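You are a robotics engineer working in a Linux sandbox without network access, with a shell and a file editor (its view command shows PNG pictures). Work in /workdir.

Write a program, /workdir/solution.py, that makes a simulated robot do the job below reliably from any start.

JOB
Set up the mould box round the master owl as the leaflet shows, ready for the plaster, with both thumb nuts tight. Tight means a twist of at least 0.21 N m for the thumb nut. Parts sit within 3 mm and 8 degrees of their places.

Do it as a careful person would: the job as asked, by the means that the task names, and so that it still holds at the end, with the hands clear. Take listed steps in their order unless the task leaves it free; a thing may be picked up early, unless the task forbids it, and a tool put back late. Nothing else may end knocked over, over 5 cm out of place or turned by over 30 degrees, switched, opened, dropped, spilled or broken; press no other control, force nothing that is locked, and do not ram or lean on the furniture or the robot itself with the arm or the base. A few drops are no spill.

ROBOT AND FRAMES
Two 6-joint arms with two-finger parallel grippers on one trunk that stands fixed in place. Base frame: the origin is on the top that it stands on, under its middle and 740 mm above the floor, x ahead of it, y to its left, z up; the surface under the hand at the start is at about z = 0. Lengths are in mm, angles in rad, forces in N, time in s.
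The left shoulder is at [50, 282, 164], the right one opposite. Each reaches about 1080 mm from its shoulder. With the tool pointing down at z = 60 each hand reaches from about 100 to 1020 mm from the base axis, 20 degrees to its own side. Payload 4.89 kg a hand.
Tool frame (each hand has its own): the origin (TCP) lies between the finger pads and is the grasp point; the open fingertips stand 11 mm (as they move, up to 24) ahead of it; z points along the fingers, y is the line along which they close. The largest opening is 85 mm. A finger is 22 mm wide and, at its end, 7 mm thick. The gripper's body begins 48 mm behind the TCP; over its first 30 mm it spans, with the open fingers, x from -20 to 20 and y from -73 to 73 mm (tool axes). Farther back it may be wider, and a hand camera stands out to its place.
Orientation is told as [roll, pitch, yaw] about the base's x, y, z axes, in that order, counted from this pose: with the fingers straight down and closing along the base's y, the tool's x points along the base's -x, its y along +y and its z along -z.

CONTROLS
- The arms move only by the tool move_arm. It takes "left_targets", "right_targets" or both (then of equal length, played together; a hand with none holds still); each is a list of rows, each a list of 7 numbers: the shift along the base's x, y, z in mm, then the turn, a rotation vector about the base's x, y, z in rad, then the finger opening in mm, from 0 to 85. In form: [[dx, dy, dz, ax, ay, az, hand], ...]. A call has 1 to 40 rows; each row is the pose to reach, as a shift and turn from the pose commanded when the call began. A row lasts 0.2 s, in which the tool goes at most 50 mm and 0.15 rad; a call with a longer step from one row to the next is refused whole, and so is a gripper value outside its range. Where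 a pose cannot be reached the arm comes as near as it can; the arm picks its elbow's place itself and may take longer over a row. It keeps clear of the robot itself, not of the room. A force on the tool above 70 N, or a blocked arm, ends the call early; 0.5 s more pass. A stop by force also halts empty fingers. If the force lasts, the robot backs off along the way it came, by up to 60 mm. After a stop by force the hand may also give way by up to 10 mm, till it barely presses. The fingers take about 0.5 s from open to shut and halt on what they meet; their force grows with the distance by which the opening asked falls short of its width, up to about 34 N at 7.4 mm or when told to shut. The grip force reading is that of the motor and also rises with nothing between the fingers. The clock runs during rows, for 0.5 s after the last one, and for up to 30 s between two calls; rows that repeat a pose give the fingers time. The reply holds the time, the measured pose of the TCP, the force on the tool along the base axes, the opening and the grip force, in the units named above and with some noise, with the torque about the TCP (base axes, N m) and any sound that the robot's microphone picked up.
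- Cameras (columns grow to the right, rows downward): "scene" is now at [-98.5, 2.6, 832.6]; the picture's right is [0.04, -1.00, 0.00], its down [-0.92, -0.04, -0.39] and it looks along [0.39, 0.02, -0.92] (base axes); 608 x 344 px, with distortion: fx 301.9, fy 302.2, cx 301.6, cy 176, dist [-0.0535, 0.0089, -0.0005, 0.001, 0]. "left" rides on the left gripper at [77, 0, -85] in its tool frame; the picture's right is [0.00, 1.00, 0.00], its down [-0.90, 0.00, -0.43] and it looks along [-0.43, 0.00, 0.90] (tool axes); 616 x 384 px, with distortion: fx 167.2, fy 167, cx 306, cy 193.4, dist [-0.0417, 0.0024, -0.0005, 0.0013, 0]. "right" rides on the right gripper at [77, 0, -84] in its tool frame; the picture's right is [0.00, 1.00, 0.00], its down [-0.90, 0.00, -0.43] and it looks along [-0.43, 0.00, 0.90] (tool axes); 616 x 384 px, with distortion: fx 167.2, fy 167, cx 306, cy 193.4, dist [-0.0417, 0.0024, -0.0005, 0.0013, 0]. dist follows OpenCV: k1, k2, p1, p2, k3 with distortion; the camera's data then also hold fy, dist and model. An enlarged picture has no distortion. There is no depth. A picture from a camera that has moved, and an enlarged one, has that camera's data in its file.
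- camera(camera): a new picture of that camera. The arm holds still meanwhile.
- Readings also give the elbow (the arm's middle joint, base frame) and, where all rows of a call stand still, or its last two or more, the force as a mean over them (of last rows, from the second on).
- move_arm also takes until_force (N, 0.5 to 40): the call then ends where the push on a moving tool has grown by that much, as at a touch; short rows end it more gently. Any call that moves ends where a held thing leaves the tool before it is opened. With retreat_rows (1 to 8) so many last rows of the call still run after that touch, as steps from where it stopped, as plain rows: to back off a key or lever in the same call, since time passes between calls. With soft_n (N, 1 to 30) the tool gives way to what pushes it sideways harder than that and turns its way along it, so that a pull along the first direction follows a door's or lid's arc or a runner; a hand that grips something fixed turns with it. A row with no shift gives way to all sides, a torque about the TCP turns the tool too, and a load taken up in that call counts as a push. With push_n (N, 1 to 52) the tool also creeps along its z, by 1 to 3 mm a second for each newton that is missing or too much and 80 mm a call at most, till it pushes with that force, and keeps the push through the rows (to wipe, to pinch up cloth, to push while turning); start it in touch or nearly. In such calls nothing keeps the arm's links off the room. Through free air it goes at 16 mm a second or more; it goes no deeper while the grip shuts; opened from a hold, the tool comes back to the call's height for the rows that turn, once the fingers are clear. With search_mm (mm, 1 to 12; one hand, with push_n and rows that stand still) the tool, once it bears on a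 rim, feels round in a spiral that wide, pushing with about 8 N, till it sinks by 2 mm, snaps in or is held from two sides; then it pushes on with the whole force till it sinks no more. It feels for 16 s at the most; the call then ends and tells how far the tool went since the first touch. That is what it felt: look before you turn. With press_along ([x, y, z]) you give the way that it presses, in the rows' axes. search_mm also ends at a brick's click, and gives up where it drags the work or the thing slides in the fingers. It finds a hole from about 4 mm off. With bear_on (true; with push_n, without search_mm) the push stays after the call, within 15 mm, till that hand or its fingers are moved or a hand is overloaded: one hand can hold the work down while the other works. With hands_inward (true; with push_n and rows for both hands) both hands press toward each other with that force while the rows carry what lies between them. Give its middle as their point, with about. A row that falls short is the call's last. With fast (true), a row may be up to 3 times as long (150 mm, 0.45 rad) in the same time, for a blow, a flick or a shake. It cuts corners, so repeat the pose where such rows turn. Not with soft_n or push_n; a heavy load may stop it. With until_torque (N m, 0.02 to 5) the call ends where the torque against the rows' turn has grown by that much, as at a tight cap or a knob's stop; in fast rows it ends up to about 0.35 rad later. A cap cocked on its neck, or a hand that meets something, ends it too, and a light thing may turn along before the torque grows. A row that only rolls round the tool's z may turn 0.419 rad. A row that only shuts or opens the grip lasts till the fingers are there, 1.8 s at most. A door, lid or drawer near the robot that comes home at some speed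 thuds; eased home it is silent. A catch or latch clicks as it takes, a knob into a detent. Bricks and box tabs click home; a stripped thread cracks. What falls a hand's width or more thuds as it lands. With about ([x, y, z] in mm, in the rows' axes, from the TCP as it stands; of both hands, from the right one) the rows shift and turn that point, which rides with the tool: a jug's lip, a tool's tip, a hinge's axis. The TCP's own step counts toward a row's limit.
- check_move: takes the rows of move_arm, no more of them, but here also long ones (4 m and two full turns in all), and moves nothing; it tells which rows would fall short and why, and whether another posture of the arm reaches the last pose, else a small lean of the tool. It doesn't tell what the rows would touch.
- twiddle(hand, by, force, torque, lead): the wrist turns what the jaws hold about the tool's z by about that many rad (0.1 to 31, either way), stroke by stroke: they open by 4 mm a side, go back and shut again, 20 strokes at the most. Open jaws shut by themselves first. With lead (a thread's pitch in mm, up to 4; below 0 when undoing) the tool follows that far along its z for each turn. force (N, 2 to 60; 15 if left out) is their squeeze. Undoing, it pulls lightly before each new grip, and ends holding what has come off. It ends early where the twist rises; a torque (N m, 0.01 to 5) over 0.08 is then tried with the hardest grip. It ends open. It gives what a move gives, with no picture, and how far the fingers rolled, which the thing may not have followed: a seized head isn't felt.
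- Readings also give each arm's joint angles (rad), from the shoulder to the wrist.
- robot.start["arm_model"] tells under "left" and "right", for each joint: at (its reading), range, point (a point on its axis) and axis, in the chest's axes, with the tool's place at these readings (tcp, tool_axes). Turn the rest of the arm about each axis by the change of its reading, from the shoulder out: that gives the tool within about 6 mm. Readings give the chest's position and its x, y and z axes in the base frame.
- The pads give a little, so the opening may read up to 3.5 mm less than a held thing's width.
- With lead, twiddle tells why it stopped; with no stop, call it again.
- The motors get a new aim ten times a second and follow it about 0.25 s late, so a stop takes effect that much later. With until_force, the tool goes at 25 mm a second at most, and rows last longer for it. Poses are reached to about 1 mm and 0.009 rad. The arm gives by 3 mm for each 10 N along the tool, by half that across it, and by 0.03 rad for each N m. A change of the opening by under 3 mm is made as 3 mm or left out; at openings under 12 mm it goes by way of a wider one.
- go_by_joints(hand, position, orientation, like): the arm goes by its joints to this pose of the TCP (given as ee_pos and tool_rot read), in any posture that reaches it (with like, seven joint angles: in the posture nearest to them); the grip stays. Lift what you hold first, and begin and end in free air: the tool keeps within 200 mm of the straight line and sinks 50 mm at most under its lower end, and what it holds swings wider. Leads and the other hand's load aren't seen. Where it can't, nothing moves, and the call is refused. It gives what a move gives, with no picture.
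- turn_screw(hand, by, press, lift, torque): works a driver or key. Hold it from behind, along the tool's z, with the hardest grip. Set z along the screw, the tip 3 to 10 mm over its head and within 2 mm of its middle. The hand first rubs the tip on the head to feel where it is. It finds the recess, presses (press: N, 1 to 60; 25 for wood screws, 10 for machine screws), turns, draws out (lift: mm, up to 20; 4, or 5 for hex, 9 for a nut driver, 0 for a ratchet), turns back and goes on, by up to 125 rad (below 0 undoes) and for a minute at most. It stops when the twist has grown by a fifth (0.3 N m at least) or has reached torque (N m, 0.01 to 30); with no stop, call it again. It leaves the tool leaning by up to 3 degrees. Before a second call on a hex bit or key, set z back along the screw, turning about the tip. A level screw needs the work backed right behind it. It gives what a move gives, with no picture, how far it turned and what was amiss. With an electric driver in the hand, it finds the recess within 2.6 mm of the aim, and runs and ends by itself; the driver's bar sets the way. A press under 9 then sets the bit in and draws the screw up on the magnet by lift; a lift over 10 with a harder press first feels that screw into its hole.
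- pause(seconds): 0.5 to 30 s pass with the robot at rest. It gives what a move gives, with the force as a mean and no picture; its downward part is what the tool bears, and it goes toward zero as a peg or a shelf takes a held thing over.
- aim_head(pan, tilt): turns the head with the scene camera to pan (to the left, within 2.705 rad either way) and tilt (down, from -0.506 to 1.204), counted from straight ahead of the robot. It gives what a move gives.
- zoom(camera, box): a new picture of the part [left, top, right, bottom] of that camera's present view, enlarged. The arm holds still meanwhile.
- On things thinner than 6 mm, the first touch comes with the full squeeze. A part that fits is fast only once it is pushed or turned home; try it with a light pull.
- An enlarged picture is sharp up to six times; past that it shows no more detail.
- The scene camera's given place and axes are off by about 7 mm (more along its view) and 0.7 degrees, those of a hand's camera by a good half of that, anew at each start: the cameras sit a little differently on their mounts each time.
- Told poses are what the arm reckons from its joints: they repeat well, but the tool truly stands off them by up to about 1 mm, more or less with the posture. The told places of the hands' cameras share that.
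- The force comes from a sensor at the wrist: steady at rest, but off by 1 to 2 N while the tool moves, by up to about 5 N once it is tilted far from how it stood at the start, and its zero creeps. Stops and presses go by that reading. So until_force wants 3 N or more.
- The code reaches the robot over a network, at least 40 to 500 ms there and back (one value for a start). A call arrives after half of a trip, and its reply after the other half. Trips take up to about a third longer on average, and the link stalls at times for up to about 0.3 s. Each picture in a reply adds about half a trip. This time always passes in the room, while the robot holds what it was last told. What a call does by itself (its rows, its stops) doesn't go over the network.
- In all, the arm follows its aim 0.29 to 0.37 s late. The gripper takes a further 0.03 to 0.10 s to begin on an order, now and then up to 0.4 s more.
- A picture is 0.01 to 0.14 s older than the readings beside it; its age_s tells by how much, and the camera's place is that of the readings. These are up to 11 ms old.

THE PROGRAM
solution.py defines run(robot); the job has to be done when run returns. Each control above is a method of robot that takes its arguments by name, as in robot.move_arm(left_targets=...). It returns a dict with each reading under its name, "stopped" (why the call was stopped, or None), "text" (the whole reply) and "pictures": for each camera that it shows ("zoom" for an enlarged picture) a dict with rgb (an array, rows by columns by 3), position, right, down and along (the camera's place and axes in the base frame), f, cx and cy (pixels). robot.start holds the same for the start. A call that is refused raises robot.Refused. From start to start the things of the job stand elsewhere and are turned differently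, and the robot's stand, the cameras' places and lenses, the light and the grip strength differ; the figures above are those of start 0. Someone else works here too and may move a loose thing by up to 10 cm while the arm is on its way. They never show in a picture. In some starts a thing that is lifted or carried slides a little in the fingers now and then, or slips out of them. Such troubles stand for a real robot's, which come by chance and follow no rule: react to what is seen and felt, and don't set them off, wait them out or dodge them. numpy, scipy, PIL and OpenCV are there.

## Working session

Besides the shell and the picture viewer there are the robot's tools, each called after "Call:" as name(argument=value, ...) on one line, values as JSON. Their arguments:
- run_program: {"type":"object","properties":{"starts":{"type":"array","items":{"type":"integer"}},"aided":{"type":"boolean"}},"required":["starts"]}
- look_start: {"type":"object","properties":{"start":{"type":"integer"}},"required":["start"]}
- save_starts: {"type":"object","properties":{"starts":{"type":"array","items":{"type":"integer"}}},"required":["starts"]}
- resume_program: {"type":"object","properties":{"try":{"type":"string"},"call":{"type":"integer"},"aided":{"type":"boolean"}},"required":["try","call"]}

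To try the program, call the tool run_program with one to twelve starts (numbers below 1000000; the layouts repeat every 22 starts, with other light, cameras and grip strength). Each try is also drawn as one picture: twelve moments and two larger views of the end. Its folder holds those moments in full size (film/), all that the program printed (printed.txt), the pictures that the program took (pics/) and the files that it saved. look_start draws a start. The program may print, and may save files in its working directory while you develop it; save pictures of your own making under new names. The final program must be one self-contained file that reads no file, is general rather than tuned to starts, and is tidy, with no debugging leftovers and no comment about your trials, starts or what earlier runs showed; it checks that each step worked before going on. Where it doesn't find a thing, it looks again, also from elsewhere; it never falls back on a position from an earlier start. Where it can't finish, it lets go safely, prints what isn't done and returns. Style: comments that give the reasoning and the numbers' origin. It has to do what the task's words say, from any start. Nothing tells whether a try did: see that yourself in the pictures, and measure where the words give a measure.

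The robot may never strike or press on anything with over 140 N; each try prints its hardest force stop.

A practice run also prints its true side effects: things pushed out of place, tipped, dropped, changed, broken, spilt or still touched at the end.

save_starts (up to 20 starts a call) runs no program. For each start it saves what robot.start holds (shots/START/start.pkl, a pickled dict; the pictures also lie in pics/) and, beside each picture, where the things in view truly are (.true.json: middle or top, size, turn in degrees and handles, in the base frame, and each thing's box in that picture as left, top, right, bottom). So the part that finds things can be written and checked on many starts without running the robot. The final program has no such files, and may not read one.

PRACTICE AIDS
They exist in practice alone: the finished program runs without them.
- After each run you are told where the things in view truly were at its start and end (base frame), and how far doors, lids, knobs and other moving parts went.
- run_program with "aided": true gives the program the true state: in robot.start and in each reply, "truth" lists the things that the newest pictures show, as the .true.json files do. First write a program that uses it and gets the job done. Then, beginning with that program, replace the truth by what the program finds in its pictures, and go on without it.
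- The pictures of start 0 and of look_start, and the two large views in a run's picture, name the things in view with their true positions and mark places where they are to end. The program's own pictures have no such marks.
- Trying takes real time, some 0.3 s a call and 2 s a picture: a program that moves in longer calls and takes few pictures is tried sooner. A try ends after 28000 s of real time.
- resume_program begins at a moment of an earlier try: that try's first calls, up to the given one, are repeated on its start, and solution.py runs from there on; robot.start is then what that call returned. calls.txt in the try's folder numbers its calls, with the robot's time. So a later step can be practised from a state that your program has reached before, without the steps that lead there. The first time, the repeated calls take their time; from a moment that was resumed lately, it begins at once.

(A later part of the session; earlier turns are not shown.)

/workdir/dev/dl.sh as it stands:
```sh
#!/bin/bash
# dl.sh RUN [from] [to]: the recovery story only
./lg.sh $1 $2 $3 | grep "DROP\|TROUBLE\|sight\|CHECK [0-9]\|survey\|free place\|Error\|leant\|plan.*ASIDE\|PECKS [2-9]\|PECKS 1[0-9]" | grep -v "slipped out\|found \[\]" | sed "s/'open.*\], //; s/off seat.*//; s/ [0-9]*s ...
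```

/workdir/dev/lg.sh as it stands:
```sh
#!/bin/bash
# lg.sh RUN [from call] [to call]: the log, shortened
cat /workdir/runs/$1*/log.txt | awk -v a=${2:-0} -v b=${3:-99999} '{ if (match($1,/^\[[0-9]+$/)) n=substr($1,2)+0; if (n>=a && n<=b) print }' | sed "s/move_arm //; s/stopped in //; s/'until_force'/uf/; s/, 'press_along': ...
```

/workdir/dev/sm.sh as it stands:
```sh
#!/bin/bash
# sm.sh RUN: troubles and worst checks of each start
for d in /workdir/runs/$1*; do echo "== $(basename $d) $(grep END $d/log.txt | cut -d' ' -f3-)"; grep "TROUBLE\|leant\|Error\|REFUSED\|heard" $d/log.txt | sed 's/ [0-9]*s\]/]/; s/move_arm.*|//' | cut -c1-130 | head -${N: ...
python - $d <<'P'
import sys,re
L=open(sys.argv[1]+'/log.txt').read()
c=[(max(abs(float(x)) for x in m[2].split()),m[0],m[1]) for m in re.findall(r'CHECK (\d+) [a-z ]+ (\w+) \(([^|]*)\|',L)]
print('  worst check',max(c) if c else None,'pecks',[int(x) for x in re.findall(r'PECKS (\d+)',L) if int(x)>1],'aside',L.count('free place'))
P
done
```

Call:
run_program(starts=[7,23,27,30,28,31,32,33], aided=true)

```text
start 7: the program ran to its end; ended at 996 s after 484 calls; force stops 0; side effects: none; picture: runs/026_start7/film.png
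truly, at the start (base frame, mm): mould base middle [151.0, 96.0, 57.0], turned 91.0 degrees; long mould board middle [413.0, 276.0, 41.0], turned -80.0 degrees; short mould board middle [322.0, 260.0, 37.0], turned -80.0 degrees; long mould board middle [458.0, 284.0, 41.0], turned -80.0 degrees; short mould board middle [367.0, 268.0, 37.0], turned -80.0 degrees; clay bed half middle [67.0, -132.0, 8.0], turned 110.0 degrees; clay bed half middle [347.0, -196.0, 8.0], turned -123.0 degrees; master owl middle [434.0, 30.0, 19.0], turned 133.0 degrees; pouring plug middle [326.0, 3.0, 13.0], turned 146.0 degrees; register stud middle [455.0, -66.0, 12.0], turned 123.0 degrees; register stud middle [258.0, -309.0, 12.0], turned 164.0 degrees; register stud middle [386.0, -43.0, 12.0], turned -89.0 degrees; clamp claw middle [89.0, -279.0, 9.0], turned -148.0 degrees; clamp claw middle [505.0, -372.0, 9.0], turned -100.0 degrees; mould leaflet middle [610.0, 86.0, 133.0], turned -88.0 degrees; stud block middle [442.0, -195.0, 8.0], turned -90.0 degrees
truly, at the end (base frame, mm): mould base middle [150.0, 96.0, 57.0], turned 90.0 degrees; long mould board middle [201.0, 96.0, 49.0], turned -90.0 degrees; short mould board middle [151.0, 21.0, 53.0], turned 1.0 degrees; long mould board middle [101.0, 95.0, 49.0], turned 90.0 degrees; short mould board middle [151.0, 170.0, 53.0], turned 0.0 degrees; clay bed half middle [173.0, 96.0, 30.0], turned 90.0 degrees; clay bed half middle [128.0, 96.0, 30.0], turned 90.0 degrees; master owl middle [150.0, 85.0, 41.0], turned 92.0 degrees; pouring plug middle [150.0, 146.0, 35.0], turned 90.0 degrees; register stud middle [117.0, 42.0, 40.0], turned 153.0 degrees; register stud middle [184.0, 146.0, 40.0], turned 157.0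 degrees; register stud middle [183.0, 41.0, 40.0], turned -61.0 degrees; clamp claw middle [150.0, 7.0, 87.0], turned -90.0 degrees; clamp claw middle [151.0, 185.0, 87.0], turned 90.0 degrees; thumb nut middle [150.0, 194.0, 104.0], turned -82.0 degrees; thumb nut middle [151.0, -2.0, 104.0], turned -82.0 degrees
The mould box is set up, with both thumb nuts tight.
[484] END 996 s xxxxxxxxxxxxxxxx

start 23: the program ran to its end; ended at 897 s after 451 calls; force stops 0; side effects: none; picture: runs/026_start23/film.png
truly, at the start (base frame, mm): mould base middle [253.0, 99.0, 57.0], turned -85.0 degrees; long mould board middle [327.0, 341.0, 41.0], turned -74.0 degrees; short mould board middle [239.0, 315.0, 37.0], turned -74.0 degrees; long mould board middle [372.0, 353.0, 41.0], turned -74.0 degrees; short mould board middle [283.0, 328.0, 37.0], turned -74.0 degrees; clay bed half middle [110.0, -84.0, 8.0], turned 14.0 degrees; clay bed half middle [116.0, -242.0, 8.0], turned 36.0 degrees; master owl middle [389.0, 139.0, 19.0], turned 80.0 degrees; pouring plug middle [116.0, 10.0, 13.0], turned -150.0 degrees; register stud middle [246.0, -399.0, 12.0], turned 30.0 degrees; register stud middle [405.0, -13.0, 12.0], turned 44.0 degrees; clamp claw middle [334.0, -255.0, 9.0], turned -110.0 degrees; clamp claw middle [300.0, -349.0, 9.0], turned -99.0 degrees; thumb nut middle [104.0, 216.0, 9.0], turned -66.0 degrees; thumb nut middle [34.0, 171.0, 9.0], turned 21.0 degrees; mould leaflet middle [564.0, 68.0, 133.0], turned -94.0 degrees
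truly, at the end (base frame, mm): mould base middle [252.0, 98.0, 57.0], turned -85.0 degrees; long mould board middle [202.0, 94.0, 49.0], turned -85.0 degrees; short mould board middle [246.0, 172.0, 53.0], turned 5.0 degrees; long mould board middle [301.0, 102.0, 49.0], turned -85.0 degrees; short mould board middle [257.0, 25.0, 53.0], turned -176.0 degrees; clay bed half middle [229.0, 96.0, 30.0], turned -86.0 degrees; clay bed half middle [274.0, 100.0, 30.0], turned -85.0 degrees; master owl middle [250.0, 108.0, 41.0], turned -86.0 degrees; pouring plug middle [256.0, 48.0, 35.0], turned -85.0 degrees; register stud middle [215.0, 149.0, 40.0], turned 49.0 degrees; clamp claw middle [258.0, 10.0, 87.0], turned -85.0 degrees; clamp claw middle [244.0, 186.0, 87.0], turned 94.0 degrees; thumb nut middle [244.0, 196.0, 104.0], turned -107.0 degrees; thumb nut middle [259.0, 0.0, 104.0], turned -15.0 degrees
The mould box is set up, with both thumb nuts tight.
[451] END 897 s xxxxxxxxxxxxxxxx

start 27: the program ran to its end; ended at 923 s after 498 calls; force stops 0; side effects: none; picture: runs/026_start27/film.png
truly, at the start (base frame, mm): mould base middle [359.0, -1.0, 57.0], turned -67.0 degrees; long mould board middle [440.0, 308.0, 41.0], turned -68.0 degrees; short mould board middle [354.0, 273.0, 37.0], turned -68.0 degrees; long mould board middle [482.0, 325.0, 41.0], turned -68.0 degrees; short mould board middle [397.0, 291.0, 37.0], turned -68.0 degrees; clay bed half middle [21.0, -153.0, 8.0], turned 149.0 degrees; clay bed half middle [143.0, -19.0, 8.0], turned -99.0 degrees; master owl middle [266.0, -226.0, 19.0], turned 16.0 degrees; register stud middle [255.0, -361.0, 12.0], turned -179.0 degrees; register stud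 middle [521.0, -323.0, 12.0], turned -86.0 degrees; register stud middle [349.0, -304.0, 12.0], turned 119.0 degrees; register stud middle [511.0, -248.0, 12.0], turned 36.0 degrees; clamp claw middle [-5.0, -261.0, 9.0], turned -54.0 degrees; clamp claw middle [350.0, -386.0, 9.0], turned 119.0 degrees; thumb nut middle [74.0, 53.0, 9.0], turned -111.0 degrees; thumb nut middle [108.0, 112.0, 9.0], turned 19.0 degrees
truly, at the end (base frame, mm): mould base middle [357.0, -2.0, 57.0], turned -67.0 degrees; long mould board middle [311.0, -21.0, 49.0], turned -67.0 degrees; short mould board middle [329.0, 66.0, 53.0], turned 23.0 degrees; long mould board middle [404.0, 17.0, 49.0], turned 113.0 degrees; short mould board middle [386.0, -70.0, 53.0], turned -157.0 degrees; clay bed half middle [337.0, -11.0, 30.0], turned -67.0 degrees; clay bed half middle [379.0, 7.0, 30.0], turned -67.0 degrees; master owl middle [354.0, 9.0, 41.0], turned -66.0 degrees; pouring plug middle [378.0, -49.0, 35.0], turned -67.0 degrees; register stud middle [347.0, -61.0, 40.0], turned -104.0 degrees; register stud middle [408.0, -36.0, 40.0], turned -66.0 degrees; register stud middle [367.0, 61.0, 40.0], turned 57.0 degrees; register stud middle [306.0, 34.0, 40.0], turned 8.0 degrees; clamp claw middle [391.0, -84.0, 87.0], turned -67.0 degrees; clamp claw middle [324.0, 80.0, 87.0], turned 113.0 degrees; thumb nut middle [320.0, 88.0, 104.0], turned -150.0 degrees
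The mould box is set up, with both thumb nuts tight.
[498] END 923 s xxxxxxxxxxxxxxxx

start 30: the program ran to its end; ended at 1165 s after 517 calls; force stops 0; side effects: none; picture: runs/026_start30/film.png
truly, at the start (base frame, mm): mould base middle [306.0, -55.0, 57.0], turned -90.0 degrees; long mould board middle [389.0, 222.0, 41.0], turned -91.0 degrees; short mould board middle [297.0, 224.0, 37.0], turned -91.0 degrees; long mould board middle [435.0, 221.0, 41.0], turned -91.0 degrees; short mould board middle [343.0, 223.0, 37.0], turned -91.0 degrees; clay bed half middle [275.0, -285.0, 8.0], turned -99.0 degrees; clay bed half middle [75.0, -187.0, 8.0], turned 160.0 degrees; master owl middle [347.0, -422.0, 19.0], turned -176.0 degrees; pouring plug middle [170.0, -374.0, 13.0], turned 99.0 degrees; register stud middle [212.0, -390.0, 12.0], turned 4.0 degrees; register stud middle [430.0, -134.0, 12.0], turned -157.0 degrees; register stud middle [416.0, -3.0, 12.0], turned -93.0 degrees; register stud middle [614.0, -251.0, 12.0], turned -12.0 degrees; clamp claw middle [142.0, -3.0, 9.0], turned -135.0 degrees; clamp claw middle [177.0, -302.0, 9.0], turned 171.0 degrees; thumb nut middle [98.0, 64.0, 9.0], turned 102.0 degrees
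truly, at the end (base frame, mm): mould base middle [306.0, -55.0, 57.0], turned -90.0 degrees; long mould board middle [256.0, -55.0, 49.0], turned -90.0 degrees; short mould board middle [306.0, 19.0, 53.0], turned 180.0 degrees; long mould board middle [356.0, -55.0, 49.0], turned -90.0 degrees; short mould board middle [305.0, -129.0, 53.0], turned 180.0 degrees; clay bed half middle [283.0, -55.0, 30.0], turned -90.0 degrees; clay bed half middle [329.0, -55.0, 30.0], turned -90.0 degrees; master owl middle [306.0, -44.0, 41.0], turned -91.0 degrees; pouring plug middle [306.0, -106.0, 35.0], turned -90.0 degrees; register stud middle [339.0, -105.0, 40.0], turned -60.0 degrees; register stud middle [273.0, -1.0, 40.0], turned 112.0 degrees; register stud middle [340.0, -1.0, 40.0], turned -8.0 degrees; clamp claw middle [305.0, -144.0, 87.0], turned -90.0 degrees; clamp claw middle [307.0, 34.0, 87.0], turned 90.0 degrees; thumb nut middle [306.0, -153.0, 104.0], turned 98.0 degrees; thumb nut middle [306.0, 43.0, 104.0], turned 96.0 degrees
The mould box is set up, with both thumb nuts tight.
[517] END 1165 s xxxxxxxxxxxxxxxx

start 28: the program ran to its end; ended at 1754 s after 1268 calls; force stops 0; side effects: none; picture: runs/026_start28/film.png
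truly, at the start (base frame, mm): mould base middle [331.0, -37.0, 57.0], turned -96.0 degrees; long mould board middle [349.0, 227.0, 41.0], turned -76.0 degrees; short mould board middle [259.0, 205.0, 37.0], turned -76.0 degrees; long mould board middle [393.0, 238.0, 41.0], turned -76.0 degrees; short mould board middle [304.0, 216.0, 37.0], turned -76.0 degrees; clay bed half middle [192.0, -488.0, 8.0], turned -107.0 degrees; clay bed half middle [253.0, -297.0, 8.0], turned -93.0 degrees; master owl middle [170.0, -92.0, 19.0], turned 59.0 degrees; register stud middle [572.0, -429.0, 12.0], turned 39.0 degrees; register stud middle [455.0, -27.0, 12.0], turned -47.0 degrees; register stud middle [84.0, -162.0, 12.0], turned 100.0 degrees; register stud middle [468.0, -88.0, 12.0], turned -59.0 degrees; clamp claw middle [334.0, -280.0, 9.0], turned 48.0 degrees; clamp claw middle [341.0, -468.0, 9.0], turned -109.0 degrees; thumb nut middle [197.0, 143.0, 9.0], turned 11.0 degrees; thumb nut middle [458.0, 147.0, 9.0], turned -72.0 degrees
truly, at the end (base frame, mm): mould base middle [331.0, -37.0, 57.0], turned -96.0 degrees; long mould board middle [281.0, -32.0, 49.0], turned -96.0 degrees; short mould board middle [254.0, 204.0, 37.0], turned -76.0 degrees; long mould board middle [381.0, -41.0, 49.0], turned -96.0 degrees; short mould board middle [290.0, 182.0, 35.0], turned -75.0 degrees; clay bed half middle [309.0, -35.0, 30.0], turned -96.0 degrees; clay bed half middle [354.0, -39.0, 30.0], turned -96.0 degrees; master owl middle [332.0, -26.0, 41.0], turned -95.0 degrees; pouring plug middle [326.0, -86.0, 35.0], turned -96.0 degrees; register stud middle [360.0, -90.0, 40.0], turned 71.0 degrees; register stud middle [294.0, -83.0, 40.0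], turned -20.0 degrees; register stud middle [370.0, 14.0, 40.0], turned 54.0 degrees; register stud middle [304.0, 20.0, 40.0], turned -60.0 degrees; clamp claw middle [334.0, -280.0, 9.0], turned 48.0 degrees; clamp claw middle [341.0, -468.0, 9.0], turned -109.0 degrees; thumb nut middle [197.0, 143.0, 9.0], turned 11.0 degrees
Stopped: the short board could not be seated.
Not in place: short board, short board, claw, claw, thumb nut, thumb nut.
[1268] END 1754 s xxxxxxxxxx......

start 31: the program ran to its end; ended at 901 s after 465 calls; force stops 0; side effects: none; picture: runs/026_start31/film.png
truly, at the start (base frame, mm): mould base middle [321.0, -32.0, 57.0], turned -91.0 degrees; long mould board middle [432.0, 251.0, 41.0], turned -95.0 degrees; short mould board middle [341.0, 258.0, 37.0], turned -95.0 degrees; long mould board middle [478.0, 247.0, 41.0], turned -95.0 degrees; short mould board middle [387.0, 255.0, 37.0], turned -95.0 degrees; clay bed half middle [93.0, -211.0, 8.0], turned -11.0 degrees; clay bed half middle [326.0, -303.0, 8.0], turned 17.0 degrees; master owl middle [496.0, -468.0, 19.0], turned 89.0 degrees; pouring plug middle [16.0, -286.0, 13.0], turned -84.0 degrees; register stud middle [484.0, -29.0, 12.0], turned 25.0 degrees; register stud middle [379.0, -374.0, 12.0], turned 116.0 degrees; register stud middle [369.0, -529.0, 12.0], turned -129.0 degrees; register stud middle [293.0, -391.0, 12.0], turned -165.0 degrees; clamp claw middle [186.0, -54.0, 9.0], turned 59.0 degrees; thumb nut middle [146.0, 92.0, 9.0], turned -75.0 degrees; thumb nut middle [110.0, 216.0, 9.0], turned -12.0 degrees
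truly, at the end (base frame, mm): mould base middle [320.0, -33.0, 57.0], turned -91.0 degrees; long mould board middle [270.0, -32.0, 49.0], turned -91.0 degrees; short mould board middle [321.0, 41.0, 53.0], turned 179.0 degrees; long mould board middle [370.0, -34.0, 49.0], turned -91.0 degrees; short mould board middle [318.0, -107.0, 53.0], turned 179.0 degrees; clay bed half middle [298.0, -33.0, 30.0], turned -90.0 degrees; clay bed half middle [343.0, -33.0, 30.0], turned -92.0 degrees; master owl middle [319.0, -20.0, 41.0], turned -91.0 degrees; pouring plug middle [320.0, -84.0, 35.0], turned -91.0 degrees; register stud middle [355.0, 20.0, 40.0], turned 11.0 degrees; register stud middle [352.0, -84.0, 40.0], turned -30.0 degrees; register stud middle [287.0, 21.0, 40.0], turned -133.0 degrees; clamp claw middle [320.0, -123.0, 87.0], turned -92.0 degrees; clamp claw middle [322.0, 55.0, 87.0], turned 89.0 degrees; thumb nut middle [319.0, -131.0, 104.0], turned -142.0 degrees; thumb nut middle [322.0, 65.0, 104.0], turned -51.0 degrees
The mould box is set up, with both thumb nuts tight.
[465] END 901 s xxxxxxxxxxxxxxxx

start 32: the program ran to its end; ended at 1050 s after 457 calls; force stops 0; side effects: none; picture: runs/026_start32/film.png
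truly, at the start (base frame, mm): mould base middle [330.0, -28.0, 57.0], turned -82.0 degrees; long mould board middle [368.0, 230.0, 41.0], turned -106.0 degrees; short mould board middle [280.0, 256.0, 37.0], turned -106.0 degrees; long mould board middle [412.0, 217.0, 41.0], turned -106.0 degrees; short mould board middle [324.0, 243.0, 37.0], turned -106.0 degrees; clay bed half middle [116.0, -226.0, 8.0], turned -178.0 degrees; clay bed half middle [268.0, -298.0, 8.0], turned -84.0 degrees; master owl middle [370.0, -239.0, 19.0], turned 91.0 degrees; pouring plug middle [185.0, -108.0, 13.0], turned 126.0 degrees; register stud middle [459.0, -158.0, 12.0], turned 127.0 degrees; register stud middle [332.0, -370.0, 12.0], turned 0.0 degrees; register stud middle [339.0, -338.0, 12.0], turned 79.0 degrees; clamp claw middle [373.0, -448.0, 9.0], turned -26.0 degrees; clamp claw middle [215.0, -492.0, 9.0], turned -150.0 degrees; thumb nut middle [220.0, 327.0, 9.0], turned 90.0 degrees; thumb nut middle [143.0, 217.0, 9.0], turned 0.0 degrees
truly, at the end (base frame, mm): mould base middle [329.0, -29.0, 57.0], turned -82.0 degrees; long mould board middle [279.0, -36.0, 49.0], turned -83.0 degrees; short mould board middle [320.0, 44.0, 53.0], turned -173.0 degrees; long mould board middle [378.0, -23.0, 49.0], turned -83.0 degrees; short mould board middle [338.0, -103.0, 53.0], turned -172.0 degrees; clay bed half middle [306.0, -32.0, 30.0], turned -82.0 degrees; clay bed half middle [351.0, -26.0, 30.0], turned -83.0 degrees; master owl middle [328.0, -16.0, 41.0], turned -83.0 degrees; pouring plug middle [335.0, -79.0, 35.0], turned -82.0 degrees; register stud middle [355.0, 29.0, 40.0], turned 120.0 degrees; register stud middle [289.0, 20.0,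 40.0], turned 26.0 degrees; register stud middle [367.0, -75.0, 40.0], turned 30.0 degrees; clamp claw middle [340.0, -117.0, 87.0], turned -83.0 degrees; clamp claw middle [316.0, 59.0, 87.0], turned 97.0 degrees; thumb nut middle [316.0, 68.0, 104.0], turned 44.0 degrees; thumb nut middle [341.0, -126.0, 104.0], turned -46.0 degrees
The mould box is set up, with both thumb nuts tight.
[457] END 1050 s xxxxxxxxxxxxxxxx

start 33: the program ran to its end; ended at 1160 s after 465 calls; force stops 0; side effects: none; picture: runs/026_start33/film.png
truly, at the start (base frame, mm): mould base middle [208.0, 81.0, 57.0], turned 175.0 degrees; long mould board middle [409.0, 298.0, 41.0], turned -91.0 degrees; short mould board middle [317.0, 300.0, 37.0], turned -91.0 degrees; long mould board middle [455.0, 297.0, 41.0], turned -91.0 degrees; short mould board middle [363.0, 299.0, 37.0], turned -91.0 degrees; clay bed half middle [93.0, -268.0, 8.0], turned 85.0 degrees; clay bed half middle [308.0, -126.0, 8.0], turned -87.0 degrees; master owl middle [540.0, -173.0, 19.0], turned -180.0 degrees; pouring plug middle [227.0, -347.0, 13.0], turned -161.0 degrees; register stud middle [395.0, -12.0, 12.0], turned -135.0 degrees; register stud middle [487.0, -25.0, 12.0], turned 114.0 degrees; register stud middle [313.0, -295.0, 12.0], turned 45.0 degrees; register stud middle [305.0, -372.0, 12.0], turned -86.0 degrees; clamp claw middle [237.0, -252.0, 9.0], turned 32.0 degrees; clamp claw middle [67.0, -90.0, 9.0], turned -166.0 degrees; thumb nut middle [464.0, 149.0, 9.0], turned -111.0 degrees
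truly, at the end (base frame, mm): mould base middle [207.0, 80.0, 57.0], turned 175.0 degrees; long mould board middle [212.0, 130.0, 49.0], turned 175.0 degrees; short mould board middle [282.0, 74.0, 53.0], turned 86.0 degrees; long mould board middle [204.0, 30.0, 49.0], turned 176.0 degrees; short mould board middle [134.0, 86.0, 53.0], turned -94.0 degrees; clay bed half middle [210.0, 103.0, 30.0], turned 176.0 degrees; clay bed half middle [206.0, 58.0, 30.0], turned 175.0 degrees; master owl middle [219.0, 79.0, 41.0], turned 175.0 degrees; pouring plug middle [157.0, 84.0, 35.0], turned 175.0 degrees; register stud middle [160.0, 117.0, 40.0], turned -145.0 degrees; register stud middle [264.0, 109.0, 40.0], turned -172.0 degrees; clamp claw middle [119.0, 86.0, 87.0], turned 175.0 degrees; clamp claw middle [296.0, 72.0, 87.0], turned -5.0 degrees; thumb nut middle [305.0, 72.0, 104.0], turned -127.0 degrees; thumb nut middle [110.0, 88.0, 104.0], turned -30.0 degrees; board rack middle [385.0, 299.0, 9.0], turned -91.0 degrees
The mould box is set up, with both thumb nuts tight.
[465] END 1160 s xxxxxxxxxxxxxxxx
```

```bash
cd /workdir/dev; ./sm.sh 026; ./dl.sh 026_start28 | tail -60
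```

```text
== 026_start23 END 897 s xxxxxxxxxxxxxxxx
  worst check (1.13, '6', 'True') pecks [] aside 1
== 026_start27 END 923 s xxxxxxxxxxxxxxxx
[300] TROUBLE the long board does not go in
  worst check (1.18, '5', 'True') pecks [2, 16, 2] aside 1
== 026_start28 END 1754 s xxxxxxxxxx......
[166] TROUBLE the base was not seen where it had been
[382] TROUBLE the short board slipped out of the hand
[402] TROUBLE no hand can look there
[410] TROUBLE no hand can look there
[431] TROUBLE no hand can look there
[438] TROUBLE no hand can look there
[438] TROUBLE no hand can look there
[443] TROUBLE no hand can look there
  worst check (1.21, '7', 'True') pecks [] aside 2
== 026_start30 END 1165 s xxxxxxxxxxxxxxxx
[228] TROUBLE the fingers closed to 0.0 mm on the stud
  worst check (1.06, '5', 'True') pecks [3] aside 4
== 026_start31 END 901 s xxxxxxxxxxxxxxxx
  worst check (1.6, '8', 'True') pecks [2, 3, 5] aside 0
== 026_start32 END 1050 s xxxxxxxxxxxxxxxx
[102] TROUBLE the hand did not get down to the clay half
  worst check (0.97, '5', 'True') pecks [2] aside 0
== 026_start33 END 1160 s xxxxxxxxxxxxxxxx
[89] TROUBLE the fingers closed to 0.0 mm on the clay half
[141] TROUBLE the owl slipped out of the hand
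  worst check (1.3, '2', 'True') pecks [5] aside 1
== 026_start7 END 996 s xxxxxxxxxxxxxxxx
  worst check (1.09, '4', 'True') pecks [2, 4] aside 2
[11] survey found 16 missing [clay half, plug, claw]
[67] survey found [(plug, 147, -319), (claw, 341, -469)] missing [clay half]
[101] survey found [(clay half, 215, -495)] 
[126] CHECK 0 clay half True e 0.95
[126] plan 1 clay half [ 215 -495 -0] (right, lean, 0.52, ASIDE
[136] free place [ 537.72 -422.5 0 ]
[166] survey found [(base, 331, -38), (clay half, 331, -38)] 
[166] TROUBLE the base was not seen where it had been
[179] CHECK 1 clay half True e 0.95
[182] sight owl [ 0 0 -1] q 0.70
[200] CHECK 2 owl True e 0.86
[200] plan 3 plug [ 147 -319 -0] (left, lean, 0.26, ASIDE
[209] plan 3 plug [ 147 -318 -0] (left, lean, 0.26, ASIDE
[214] free place [ 179.64 -181.61 0 ]
[244] CHECK 3 plug True e 1.00
[265] CHECK 4 stud True e 0.98
[290] CHECK 5 stud True e 0.99
[311] CHECK 6 stud True e 1.00
[332] CHECK 7 stud True e 0.99
[353] CHECK 8 long board True e 0.99
[374] CHECK 9 long board True e 0.99
[402] TROUBLE no hand can look there
[443] TROUBLE not found: rack
[443] sight short board LOST q 0.00
[469] TROUBLE no hand can look there
[499] TROUBLE not found: short board
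[567] TROUBLE not found: short board
[623] TROUBLE not found: short board
[687] TROUBLE not found: short board
[748] TROUBLE not found: short board
[810] TROUBLE not found: short board
[867] TROUBLE not found: short board
[924] TROUBLE not found: short board
[991] TROUBLE not found: short board
[1070] TROUBLE not found: short board
[1126] TROUBLE not found: short board
[1194] TROUBLE not found: short board
[1264] TROUBLE not found: short board
[1264] TROUBLE the short board could not be seated
```

```bash
cd /workdir/dev; cat i_job.py
```

```text
# ----------------------------------------------------------------------------
# Planning: which hand takes a part, how, and where it can set it down.
# ----------------------------------------------------------------------------

HOVER = 70.0            # from this far back along the tool a part lies in the middle of the picture
CLEAR = 50.0            # from this far above its seat it can be checked past the fingers
LEANS = (0.0, 0.26, 0.52, 0.78, 1.0)
SQUEEZES = (0.0, 5.0)   # where nothing else will do, the wide margins are cut by this much
SLOPE = 0.6             # a steeper line of closing would put the lower finger into the table
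RELEASE = 7.0           # the fingers open by this much to let go
TWIST = 0.3             # N m: the 0.21 that is asked for, plus three times the sensor's noise


# tool: its pose in the part's frame; offset: how far from the part's middle the fingers are.
Grasp = namedtuple("Grasp", "tool width offset")


def grasps(kind, lean, T, rest):
    """The ways to hold a part that lies at T, with the hand leaning so far about the line along which
    it closes: to seat the part or, if a `rest` is given, to set it down on the table that way up."""
    down, middle = -T[2, :3], kind.shape.middle
    flips = (1,) if kind.period == ROUND and abs(down[2]) > 0.99 else (1, -1)
    # A part that is only to be got out of a tight place may be taken by the pads' edges.
    shifts = (0, 7, -7) if rest is not None and lies_alike(T, rest) else (0,)
    for (x, y, height, width, axis), flip, turn, shift in itertools.product(kind.grips, flips, {lean, -lean}, shifts):
        across = flip * axis
        if abs(across @ down) > SLOPE:
            continue
        if rest is None:
            along = apply(pose(turn=turn * across), -UP)
            tip, floors = np.array([x, y, height], float), [(np.eye(4), height)]
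        else:
            along = apply(pose(turn=turn * across), unit(down - down @ across * across))
            tip = (x, y, height if axis[2] else middle[2]) + 6 * along + shift * np.cross(across, down)
            floors = [(T, 2), (rest, 2)]
        tool = np.eye(4)
        tool[:3, :3] = np.c_[np.cross(across, along), across, along]
        # The open fingers' lowest corner is raised to the least height that it may have.
        ends = apply(tool, brick((-11, 11), (-width / 2 - 15, width / 2 + 15), (0, 0)))
        for lying, least in floors:
            up = lying[2, :3] - lying[2, :3] @ across * across
            tip = tip + up / max(up @ up, 0.1) * max(least - apply(lying, tip + ends)[:, 2].min(), 0)
        tool[:3, 3] = tip - tip_reach(width) * along
        if all(can_hold(lying @ tool, width) for lying, _ in floors):
            yield Grasp(tool, width, np.linalg.norm((x, y) - middle[:2]) + 4 * abs(shift))


def lies_alike(A, B):
    return A[2, :3] @ B[2, :3] > 0.99


def can_hold(tool, width):
    """Whether the fingers close about level, within the greatest lean, with the hand above the table."""
    balls = carried(tool[None], hand_balls(width))[0]
    return abs(tool[2, 1]) < SLOPE and -tool[2, 2] > np.cos(1.07) and (balls[:, 2] - balls[:, 3]).min() > 0.5


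# index: which of the offered poses; q: the joints at the start of its approach; park: the other arm's.
Stance = namedtuple("Stance", "merit index tool q park")
ANYWHERE = Stance(14, None, None, None, None)       # the merit of a stance on the free table
Pick = namedtuple("Pick", "merit arm grasp opening stance to_seat")


class Planner(Looker):
    def seat_of(self, part):
        return self.base.T @ part.seat

    def stance(self, arm, tools, backs, opening, part, squeeze):
        """The best of these tool poses to work at, each come to from `backs` away, or None."""
        shares = (0, 0.12, 0.3, 0.6, 1)
        q = joints_for(arm.hand, [shifted(T, back * share) for T, back in zip(tools, backs) for share in shares])
        q = q.reshape(len(tools), len(shares), 6)
        index = np.nonzero(np.ptp(q[..., 5], axis=1) < 1)[0]        # also drops those out of reach
        if not len(index):
            return None
        q, balls, obstacles = q[index], hand_balls(opening), self.obstacles(part)
        spare = self.clearance(arm.hand, q.reshape(-1, 6), balls, obstacles).reshape(len(q), -1, 3).min(1)
        # Room for the fingers counts most; then room for the arm, a free sight and a short way.
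        merit = (np.minimum(spare[:, 1], 8) + np.minimum(spare[:, 0], 20) / 5 - self.effort(arm, q[:, -1])
                 + np.minimum(self.sight_gap(arm, q[:, -1], tools[0][:3, 3] - 15 * UP, obstacles), 10) / 4
                 - 8 * np.maximum(np.abs(q[:, 0, 5]) - 2.5, 0) - self.ill_luck(arm, np.array(tools)[index], 45))
        fits = (spare > (-squeeze, 0.8 - squeeze / 5, 0.5)).all(1)
        best = self.posture(arm, q, balls, np.where(fits, merit, -np.inf), squeeze)
        return best and Stance(best[0], index[best[1]], tools[index[best[1]]], q[best[1], -1], best[2])

    def table_stance(self, arm, part, tools, opening, squeeze):
        """The stance for picking up or setting down, which is done along the tool."""
        return self.stance(arm, tools, [-HOVER * tool[:3, 2] for tool in tools], opening, part, squeeze)

    def seating_stance(self, arm, part, tool, width, squeeze):
        """The stance for lowering a part straight into its seat, with the tool at `tool` in its frame."""
        kind = part.kind
        tools = [shifted(self.seat_of(part), kind.drop * UP) @ alike @ tool for alike in kind.alike]
        return self.stance(arm, tools, [max(kind.entry + 25, CLEAR) * UP] * len(tools), width + RELEASE, part, squeeze)

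    def best_pick(self, part, T, rest, squeeze):
        """The best way to pick up a part that lies at T, for its seat or for the `rest` given."""
        kind, picks = part.kind, []
        for lean in LEANS:
            if (rest is None and lean > kind.lean) or any(pick.merit > 20 for pick in picks):
                break
            for arm, grasp in itertools.product(self.arms.values(), grasps(kind, lean, T, rest)):
                end = self.seating_stance(arm, part, grasp.tool, grasp.width, squeeze) if rest is None else ANYWHERE
                tools = [T @ alike @ grasp.tool for alike in kind.alike if lies_alike(T @ alike, T)]
                for play in ((16, 9, 5) if squeeze else (16, 9)) if end else ():
                    opening = grasp.width + play
                    if kind.shape.gap(carried(grasp.tool[None], hand_balls(opening))[0]) < 0.8:
                        continue
                    if start := self.table_stance(arm, part, tools, opening, squeeze):
                        # A part swivels less when it is held upright and near its middle.
                        merit = start.merit + end.merit - 8 * lean - grasp.offset / 20 + (play - 16) / 2
                        picks.append(Pick(merit, arm, grasp, opening, start, rest is None))
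        return max(picks, key=lambda pick: pick.merit, default=None)

    def onward_pick(self, part, T, squeeze):
        """A pick for the seat or, where the part is not upright, one to roll it towards that. A quarter
        turn is made by taking it with the hand leaning one way and setting it down leaning the other."""
        rests = [None] if tilt_of(T) < 0.3 else [rest for rest in part.kind.stages if tilt_of(rest) < tilt_of(T) - 0.3]
        return next(filter(None, (self.best_pick(part, T, rest, squeeze) for rest in rests)), None)

    def plan(self, part):
        """An onward pick or, if there is none, one to move the part as it lies to a better place."""
        as_it_lies = max(part.kind.rests, key=lambda rest: rest[2, :3] @ part.T[2, :3])
        for squeeze in SQUEEZES:
            if pick := self.onward_pick(part, part.T, squeeze) or self.best_pick(part, part.T, as_it_lies, squeeze):
                return pick
        if on_table(part):
            self.lose(part)     # it may not lie as it seemed to, so it gets a fresh look
        raise Trouble(f"no hand can get at the {part.kind.name}")

    def free_place(self, arm):
        """The nearest free place on the table where the held part can be set down, as upright as
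        the grasp allows, and then be taken onward; with the stance for it."""
        part, tool = arm.held, inv(arm.grip)
        rest = next((rest for rest in part.kind.stages if can_hold(rest @ tool, arm.gripped)), np.eye(4))
        centred = flat(*-apply(rest, part.kind.shape.middle)[:2]) @ rest
        cells = self.cells[::3, ::3].reshape(-1, 3)
        # The hands work freely from about 260 mm off the arms' feet and 160 mm off the mast.
        cells = cells[(np.linalg.norm(np.abs(cells[:, :2]) - np.abs(ARM_FOOT[:2]), axis=1) > 260)
                      & (np.linalg.norm(cells, axis=1) > 160) & (np.abs(cells[:, 1]) < 450) & (cells[:, 0] > 50)]
        poses = np.array([[flat(x, y, yaw) @ centred for yaw in np.arange(12) * PI / 6] for x, y, _ in cells])
        balls = carried(poses.reshape(-1, 4, 4), part.kind.balls)
        gaps = np.minimum(*(boxes.gap(balls) for boxes in self.obstacles())).reshape(len(cells), -1)
        costs = np.linalg.norm(cells - part.T[:3, 3], axis=1) - 12 * np.minimum(gaps.max(1), 45)
        for i in np.argsort(costs)[:40]:
            targets = poses[i][gaps[i] > max(min(gaps[i].max(), 45) - 10, 8)]
            stance = len(targets) and self.table_stance(arm, part, list(targets @ tool), arm.gripped + RELEASE, 0)
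            if stance and any(self.onward_pick(part, settled(targets[stance.index]), squeeze) for squeeze in SQUEEZES):
                return targets[stance.index], stance
        raise Trouble(f"there is no free place for the {part.kind.name}")


# ----------------------------------------------------------------------------
# The job: taking each part, seating it and checking it.
# ----------------------------------------------------------------------------

# Where a part is tried, counted from its seat: the arm's joints move in steps, which scatters
# the hand by 0.4 mm, sight errs by as much again, and the fits have about 0.8 mm of play.
PECKS = [(0, 0), (0, 0)] + [(r * np.cos(t), r * np.sin(t)) for r in (0.9, 1.7) for t in np.arange(7) * 6 * PI / 7]


class Job(Planner):
    def take_stance(self, arm, stance, opening=None):
        """If this fails, both arms' postures stay on the list of mishaps."""
        other = self.other(arm)
        self.mishaps += [(arm, stance.tool), (other, tool_poses(other.hand, stance.park)[0])]
        self.go(arm, stance.q, stance.park, opening, then=[stance.tool])
        del self.mishaps[-2:]

    def back_off(self, arm, way=None):
        self.move(arm, shifted(arm.tool, -HOVER * arm.tool[:3, 2] if way is None else way), step=20)

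    def take(self, part):
        """Picks a part up; returns the pick."""
        sure = False
        for _ in range(6):
            if part.T is None:
                self.search([part], part.last_place, anew=True)
            pick = self.plan(part)
            arm, tool, expected = pick.arm, pick.stance.tool, part.T
            self.take_stance(arm, pick.stance, pick.opening)
            if sure:
                break
            self.sight(arm, part)
            sure = part.T is not None and distance(part.T, expected) < 10
        else:
            raise Trouble(f"the {part.kind.name} does not stay put")
        self.line(arm, tool, until_force=5)
        if distance(arm.tool, tool) > 2.5:
            self.mishaps.append((arm, tool))
            raise Trouble(f"the hand did not get down to the {part.kind.name}")
        self.set_fingers(arm, 0)
        if abs(arm.width - pick.grasp.width) > PAD_GIVE:
            width = arm.width
            self.mishaps.append((arm, tool))
            self.set_fingers(arm, pick.opening)
            raise Trouble(f"the fingers closed to {width} mm on the {part.kind.name}")
        # The pads have centred the part and turned it square to them.
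        grip = shifted(inv(pick.grasp.tool), (inv(arm.tool) @ tool)[:3, 3] * (1, 0, 1))
        if part.kind is NUT and part.T[2, 3] > BOX_TOP:
            self.unscrew(arm)
        T, host, part.host = part.T, part.host, None
        arm.held, arm.grip, arm.gripped = part, grip, max(pick.grasp.width, arm.width)
        try:
            self.back_off(arm)
        finally:
            if host and not arm.held:       # it may well have slid back into its slot; the next look tells
                part.T, part.host = T, host
        return pick

    def let_go(self, arm):
        arm.held = None
        self.set_fingers(arm, arm.gripped + RELEASE)

    def put_aside(self, arm):
        """Sets the held part down on the table, by feel where it cannot be made out in the hand."""
        part = arm.held
        target, stance = self.free_place(arm)
        self.take_stance(arm, stance)
        with contextlib.suppress(Trouble):
            self.sight_held(arm)
        self.line(arm, shifted(target, -3 * UP) @ inv(arm.grip), step=2.5, until_force=3)
        self.let_go(arm)
        part.T = settled(target)
        self.back_off(arm)

    def line_up(self, arm):
        """Brings the held part to just above its guides, going by sight; returns its seat."""
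        part, kind = arm.held, arm.held.kind
        for height in (kind.entry + 7, kind.entry + 3):
            self.sight_base(arm)
            self.sight_held(arm)
            seat = kind.like(self.seat_of(part), part.T)
            self.move(arm, shifted(seat, height * UP) @ inv(arm.grip))
        return seat

    def insert(self, arm):
        """Lowers the held part into its seat. Where it bears on a rim it is lifted and tried
        a little to one side; rubbing it round instead would drag the loose boards over."""
        part, kind = arm.held, arm.held.kind
        home = shifted(self.line_up(arm), kind.drop * UP)
        for i, (x, y) in enumerate(PECKS):
            if i:
                self.line(arm, home @ flat(x, y, 0, part.T[2, 3] - home[2, 3] + 3) @ inv(arm.grip))
            self.line(arm, home @ flat(x, y, 0, 0 if kind is OWL else -2.5) @ inv(arm.grip), step=2.5, until_force=5)
            if part.T[2, 3] - home[2, 3] < 2.5:
                return
        raise Trouble(f"the {kind.name} does not go in")

    def seat(self, arm):
        part = arm.held
        for squeeze in SQUEEZES:
            if stance := self.seating_stance(arm, part, inv(arm.grip), arm.gripped, squeeze):
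                break
        else:
            return self.put_aside(arm)
        self.take_stance(arm, stance)
        self.insert(arm)
        if part.kind is NUT:
            self.tighten(arm)
        else:
            self.let_go(arm)
            part.T = shifted(part.T, -part.kind.drop * UP)
        self.back_off(arm, CLEAR * UP)
        self.check(arm, part)

    def tighten(self, arm):
        """Runs the nut down until it has twice in a row stood the twist asked for. The hand ends open."""
        part, arm.held, stands = arm.held, None, 0
        lowest = arm.tool[2, 3] - NUT.drop - 3      # any lower, and the nut has not followed the fingers
        for _ in range(7):                          # a call makes two and a half of the six turns
            reply = self.call("twiddle", hand=arm.hand, by=31, lead=PITCH, torque=TWIST)
            part.T, arm.opening = arm.tool @ arm.grip, arm.width
            stands = stands + 1 if "torque asked" in reply["text"] else 0
            if stands == 2:
                return
            if arm.tool[2, 3] < lowest:
                break
        raise Trouble("the thumb nut does not get tight")

    def unscrew(self, arm):
        """Takes a nut off its thread for a fresh start. The hand ends shut once the nut is free."""
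        width = arm.width
        for _ in range(5):
            self.call("twiddle", hand=arm.hand, by=-31, lead=-PITCH, force=30)
            if arm.width < width + 3:
                return
        arm.opening = arm.width
        raise Trouble("the thumb nut does not come off")

    def sits(self, arm, part):
        """Whether the part is seen in its seat; None if too little of it is seen to tell."""
        view = self.hand_view(arm, around(part, 6))
        seat = part.kind.like(self.seat_of(part), part.T)
        spin = 0.1 if part.kind is NUT else 0.03
        T, edges = best_fit(part.kind.shape, [seat, part.T, seat @ flat(0, 0, 2 * spin)], view,
                            (1.5, 1.5, 1.0, 0.03, 0.03, spin), 2.5, self.occluders(part), seat)
        if edges < 0.4:
            return None
        part.T, seat = T, part.kind.like(seat, T)
        # A little under the 3 mm and 8 degrees that are allowed, since sight errs too.
        return distance(T, seat) < 2.4 and angle(T, seat) < 0.11

    def look_over(self, part):
        """Takes a hand to where it sees a part on the base from elsewhere; returns that arm."""
        self.mishaps += [(arm, arm.tool) for arm in self.arms.values()]
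        arm = self.look_from_above(apply(part.T, part.kind.shape.middle), (120, 160))
        self.sight_base(arm)
        return arm

    def check(self, arm, part):
        self.sight_base(arm)
        if not (self.sits(arm, part) or self.sits(self.look_over(part), part)):
            raise Trouble(f"the {part.kind.name} is not in its place")
        part.host, part.berth = self.base, part.kind.like(part.seat, inv(self.base.T) @ part.T)

    def holder(self):
        return next((arm for arm in self.arms.values() if arm.held), None)

    def assemble(self, part):
        """Seats a part. After every third failure it is set down and taken afresh."""
        failures, self.mishaps = 0, []
        for _ in range(14):
            try:
                if failures:
                    self.withdraw()
                arm, to_seat = self.holder(), failures % 3 != 2
                if not arm:
                    _, arm, *_, to_seat = self.take(part)
                (self.seat if to_seat else self.put_aside)(arm)
                if part.done:
                    return
            except Trouble as trouble:
                print(f"Trying again: {trouble}.")
                failures += 1
        # A part that is all but seated and cannot be got at any more does not hinder the later steps.
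        if self.holder() or part.T is None or distance(part.T, self.seat_of(part)) > 4:
            raise Trouble(f"the {part.kind.name} could not be seated")

    def prepare(self):
        self.first_look()
        for i, arm in enumerate(self.arms.values()):
            base, flip = retried(self.calibrate, arm)
            if i == 0:
                self.align_scene(base, flip)
            if self.missing():
                self.survey(self.scene_view(self.table_corners()))
        if self.missing():
            retried(self.search, self.parts)

    def finish(self):
        """Sets down whatever is still held, on a free place or else right where it is, and parks."""
        for step in (self.withdraw, self.set_down, self.lower, self.withdraw, self.park_both):
            with contextlib.suppress(Trouble):
                step()

    def set_down(self):
        if arm := self.holder():
            self.put_aside(arm)

    def lower(self):
        if arm := self.holder():
            self.line(arm, shifted(arm.tool, -arm.held.T[2, 3] * UP), until_force=4)
            self.let_go(arm)

    def run(self):
        try:
            self.prepare()
            for part in self.parts:
                if not part.done:
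                    self.assemble(part)
        except Trouble as trouble:
            print(f"Stopped: {trouble}.")
        finally:
            self.finish()
        left = [part.kind.name for part in self.parts if not part.done]
        print(f"Not in place: {', '.join(left)}." if left else "The mould box is set up, with both thumb nuts tight.")


def retried(step, *arguments):
    for _ in range(2):
        try:
            return step(*arguments)
        except Trouble as trouble:
            print(f"Trying again: {trouble}.")
    return step(*arguments)


def run(robot):
    Job(robot).run()
```

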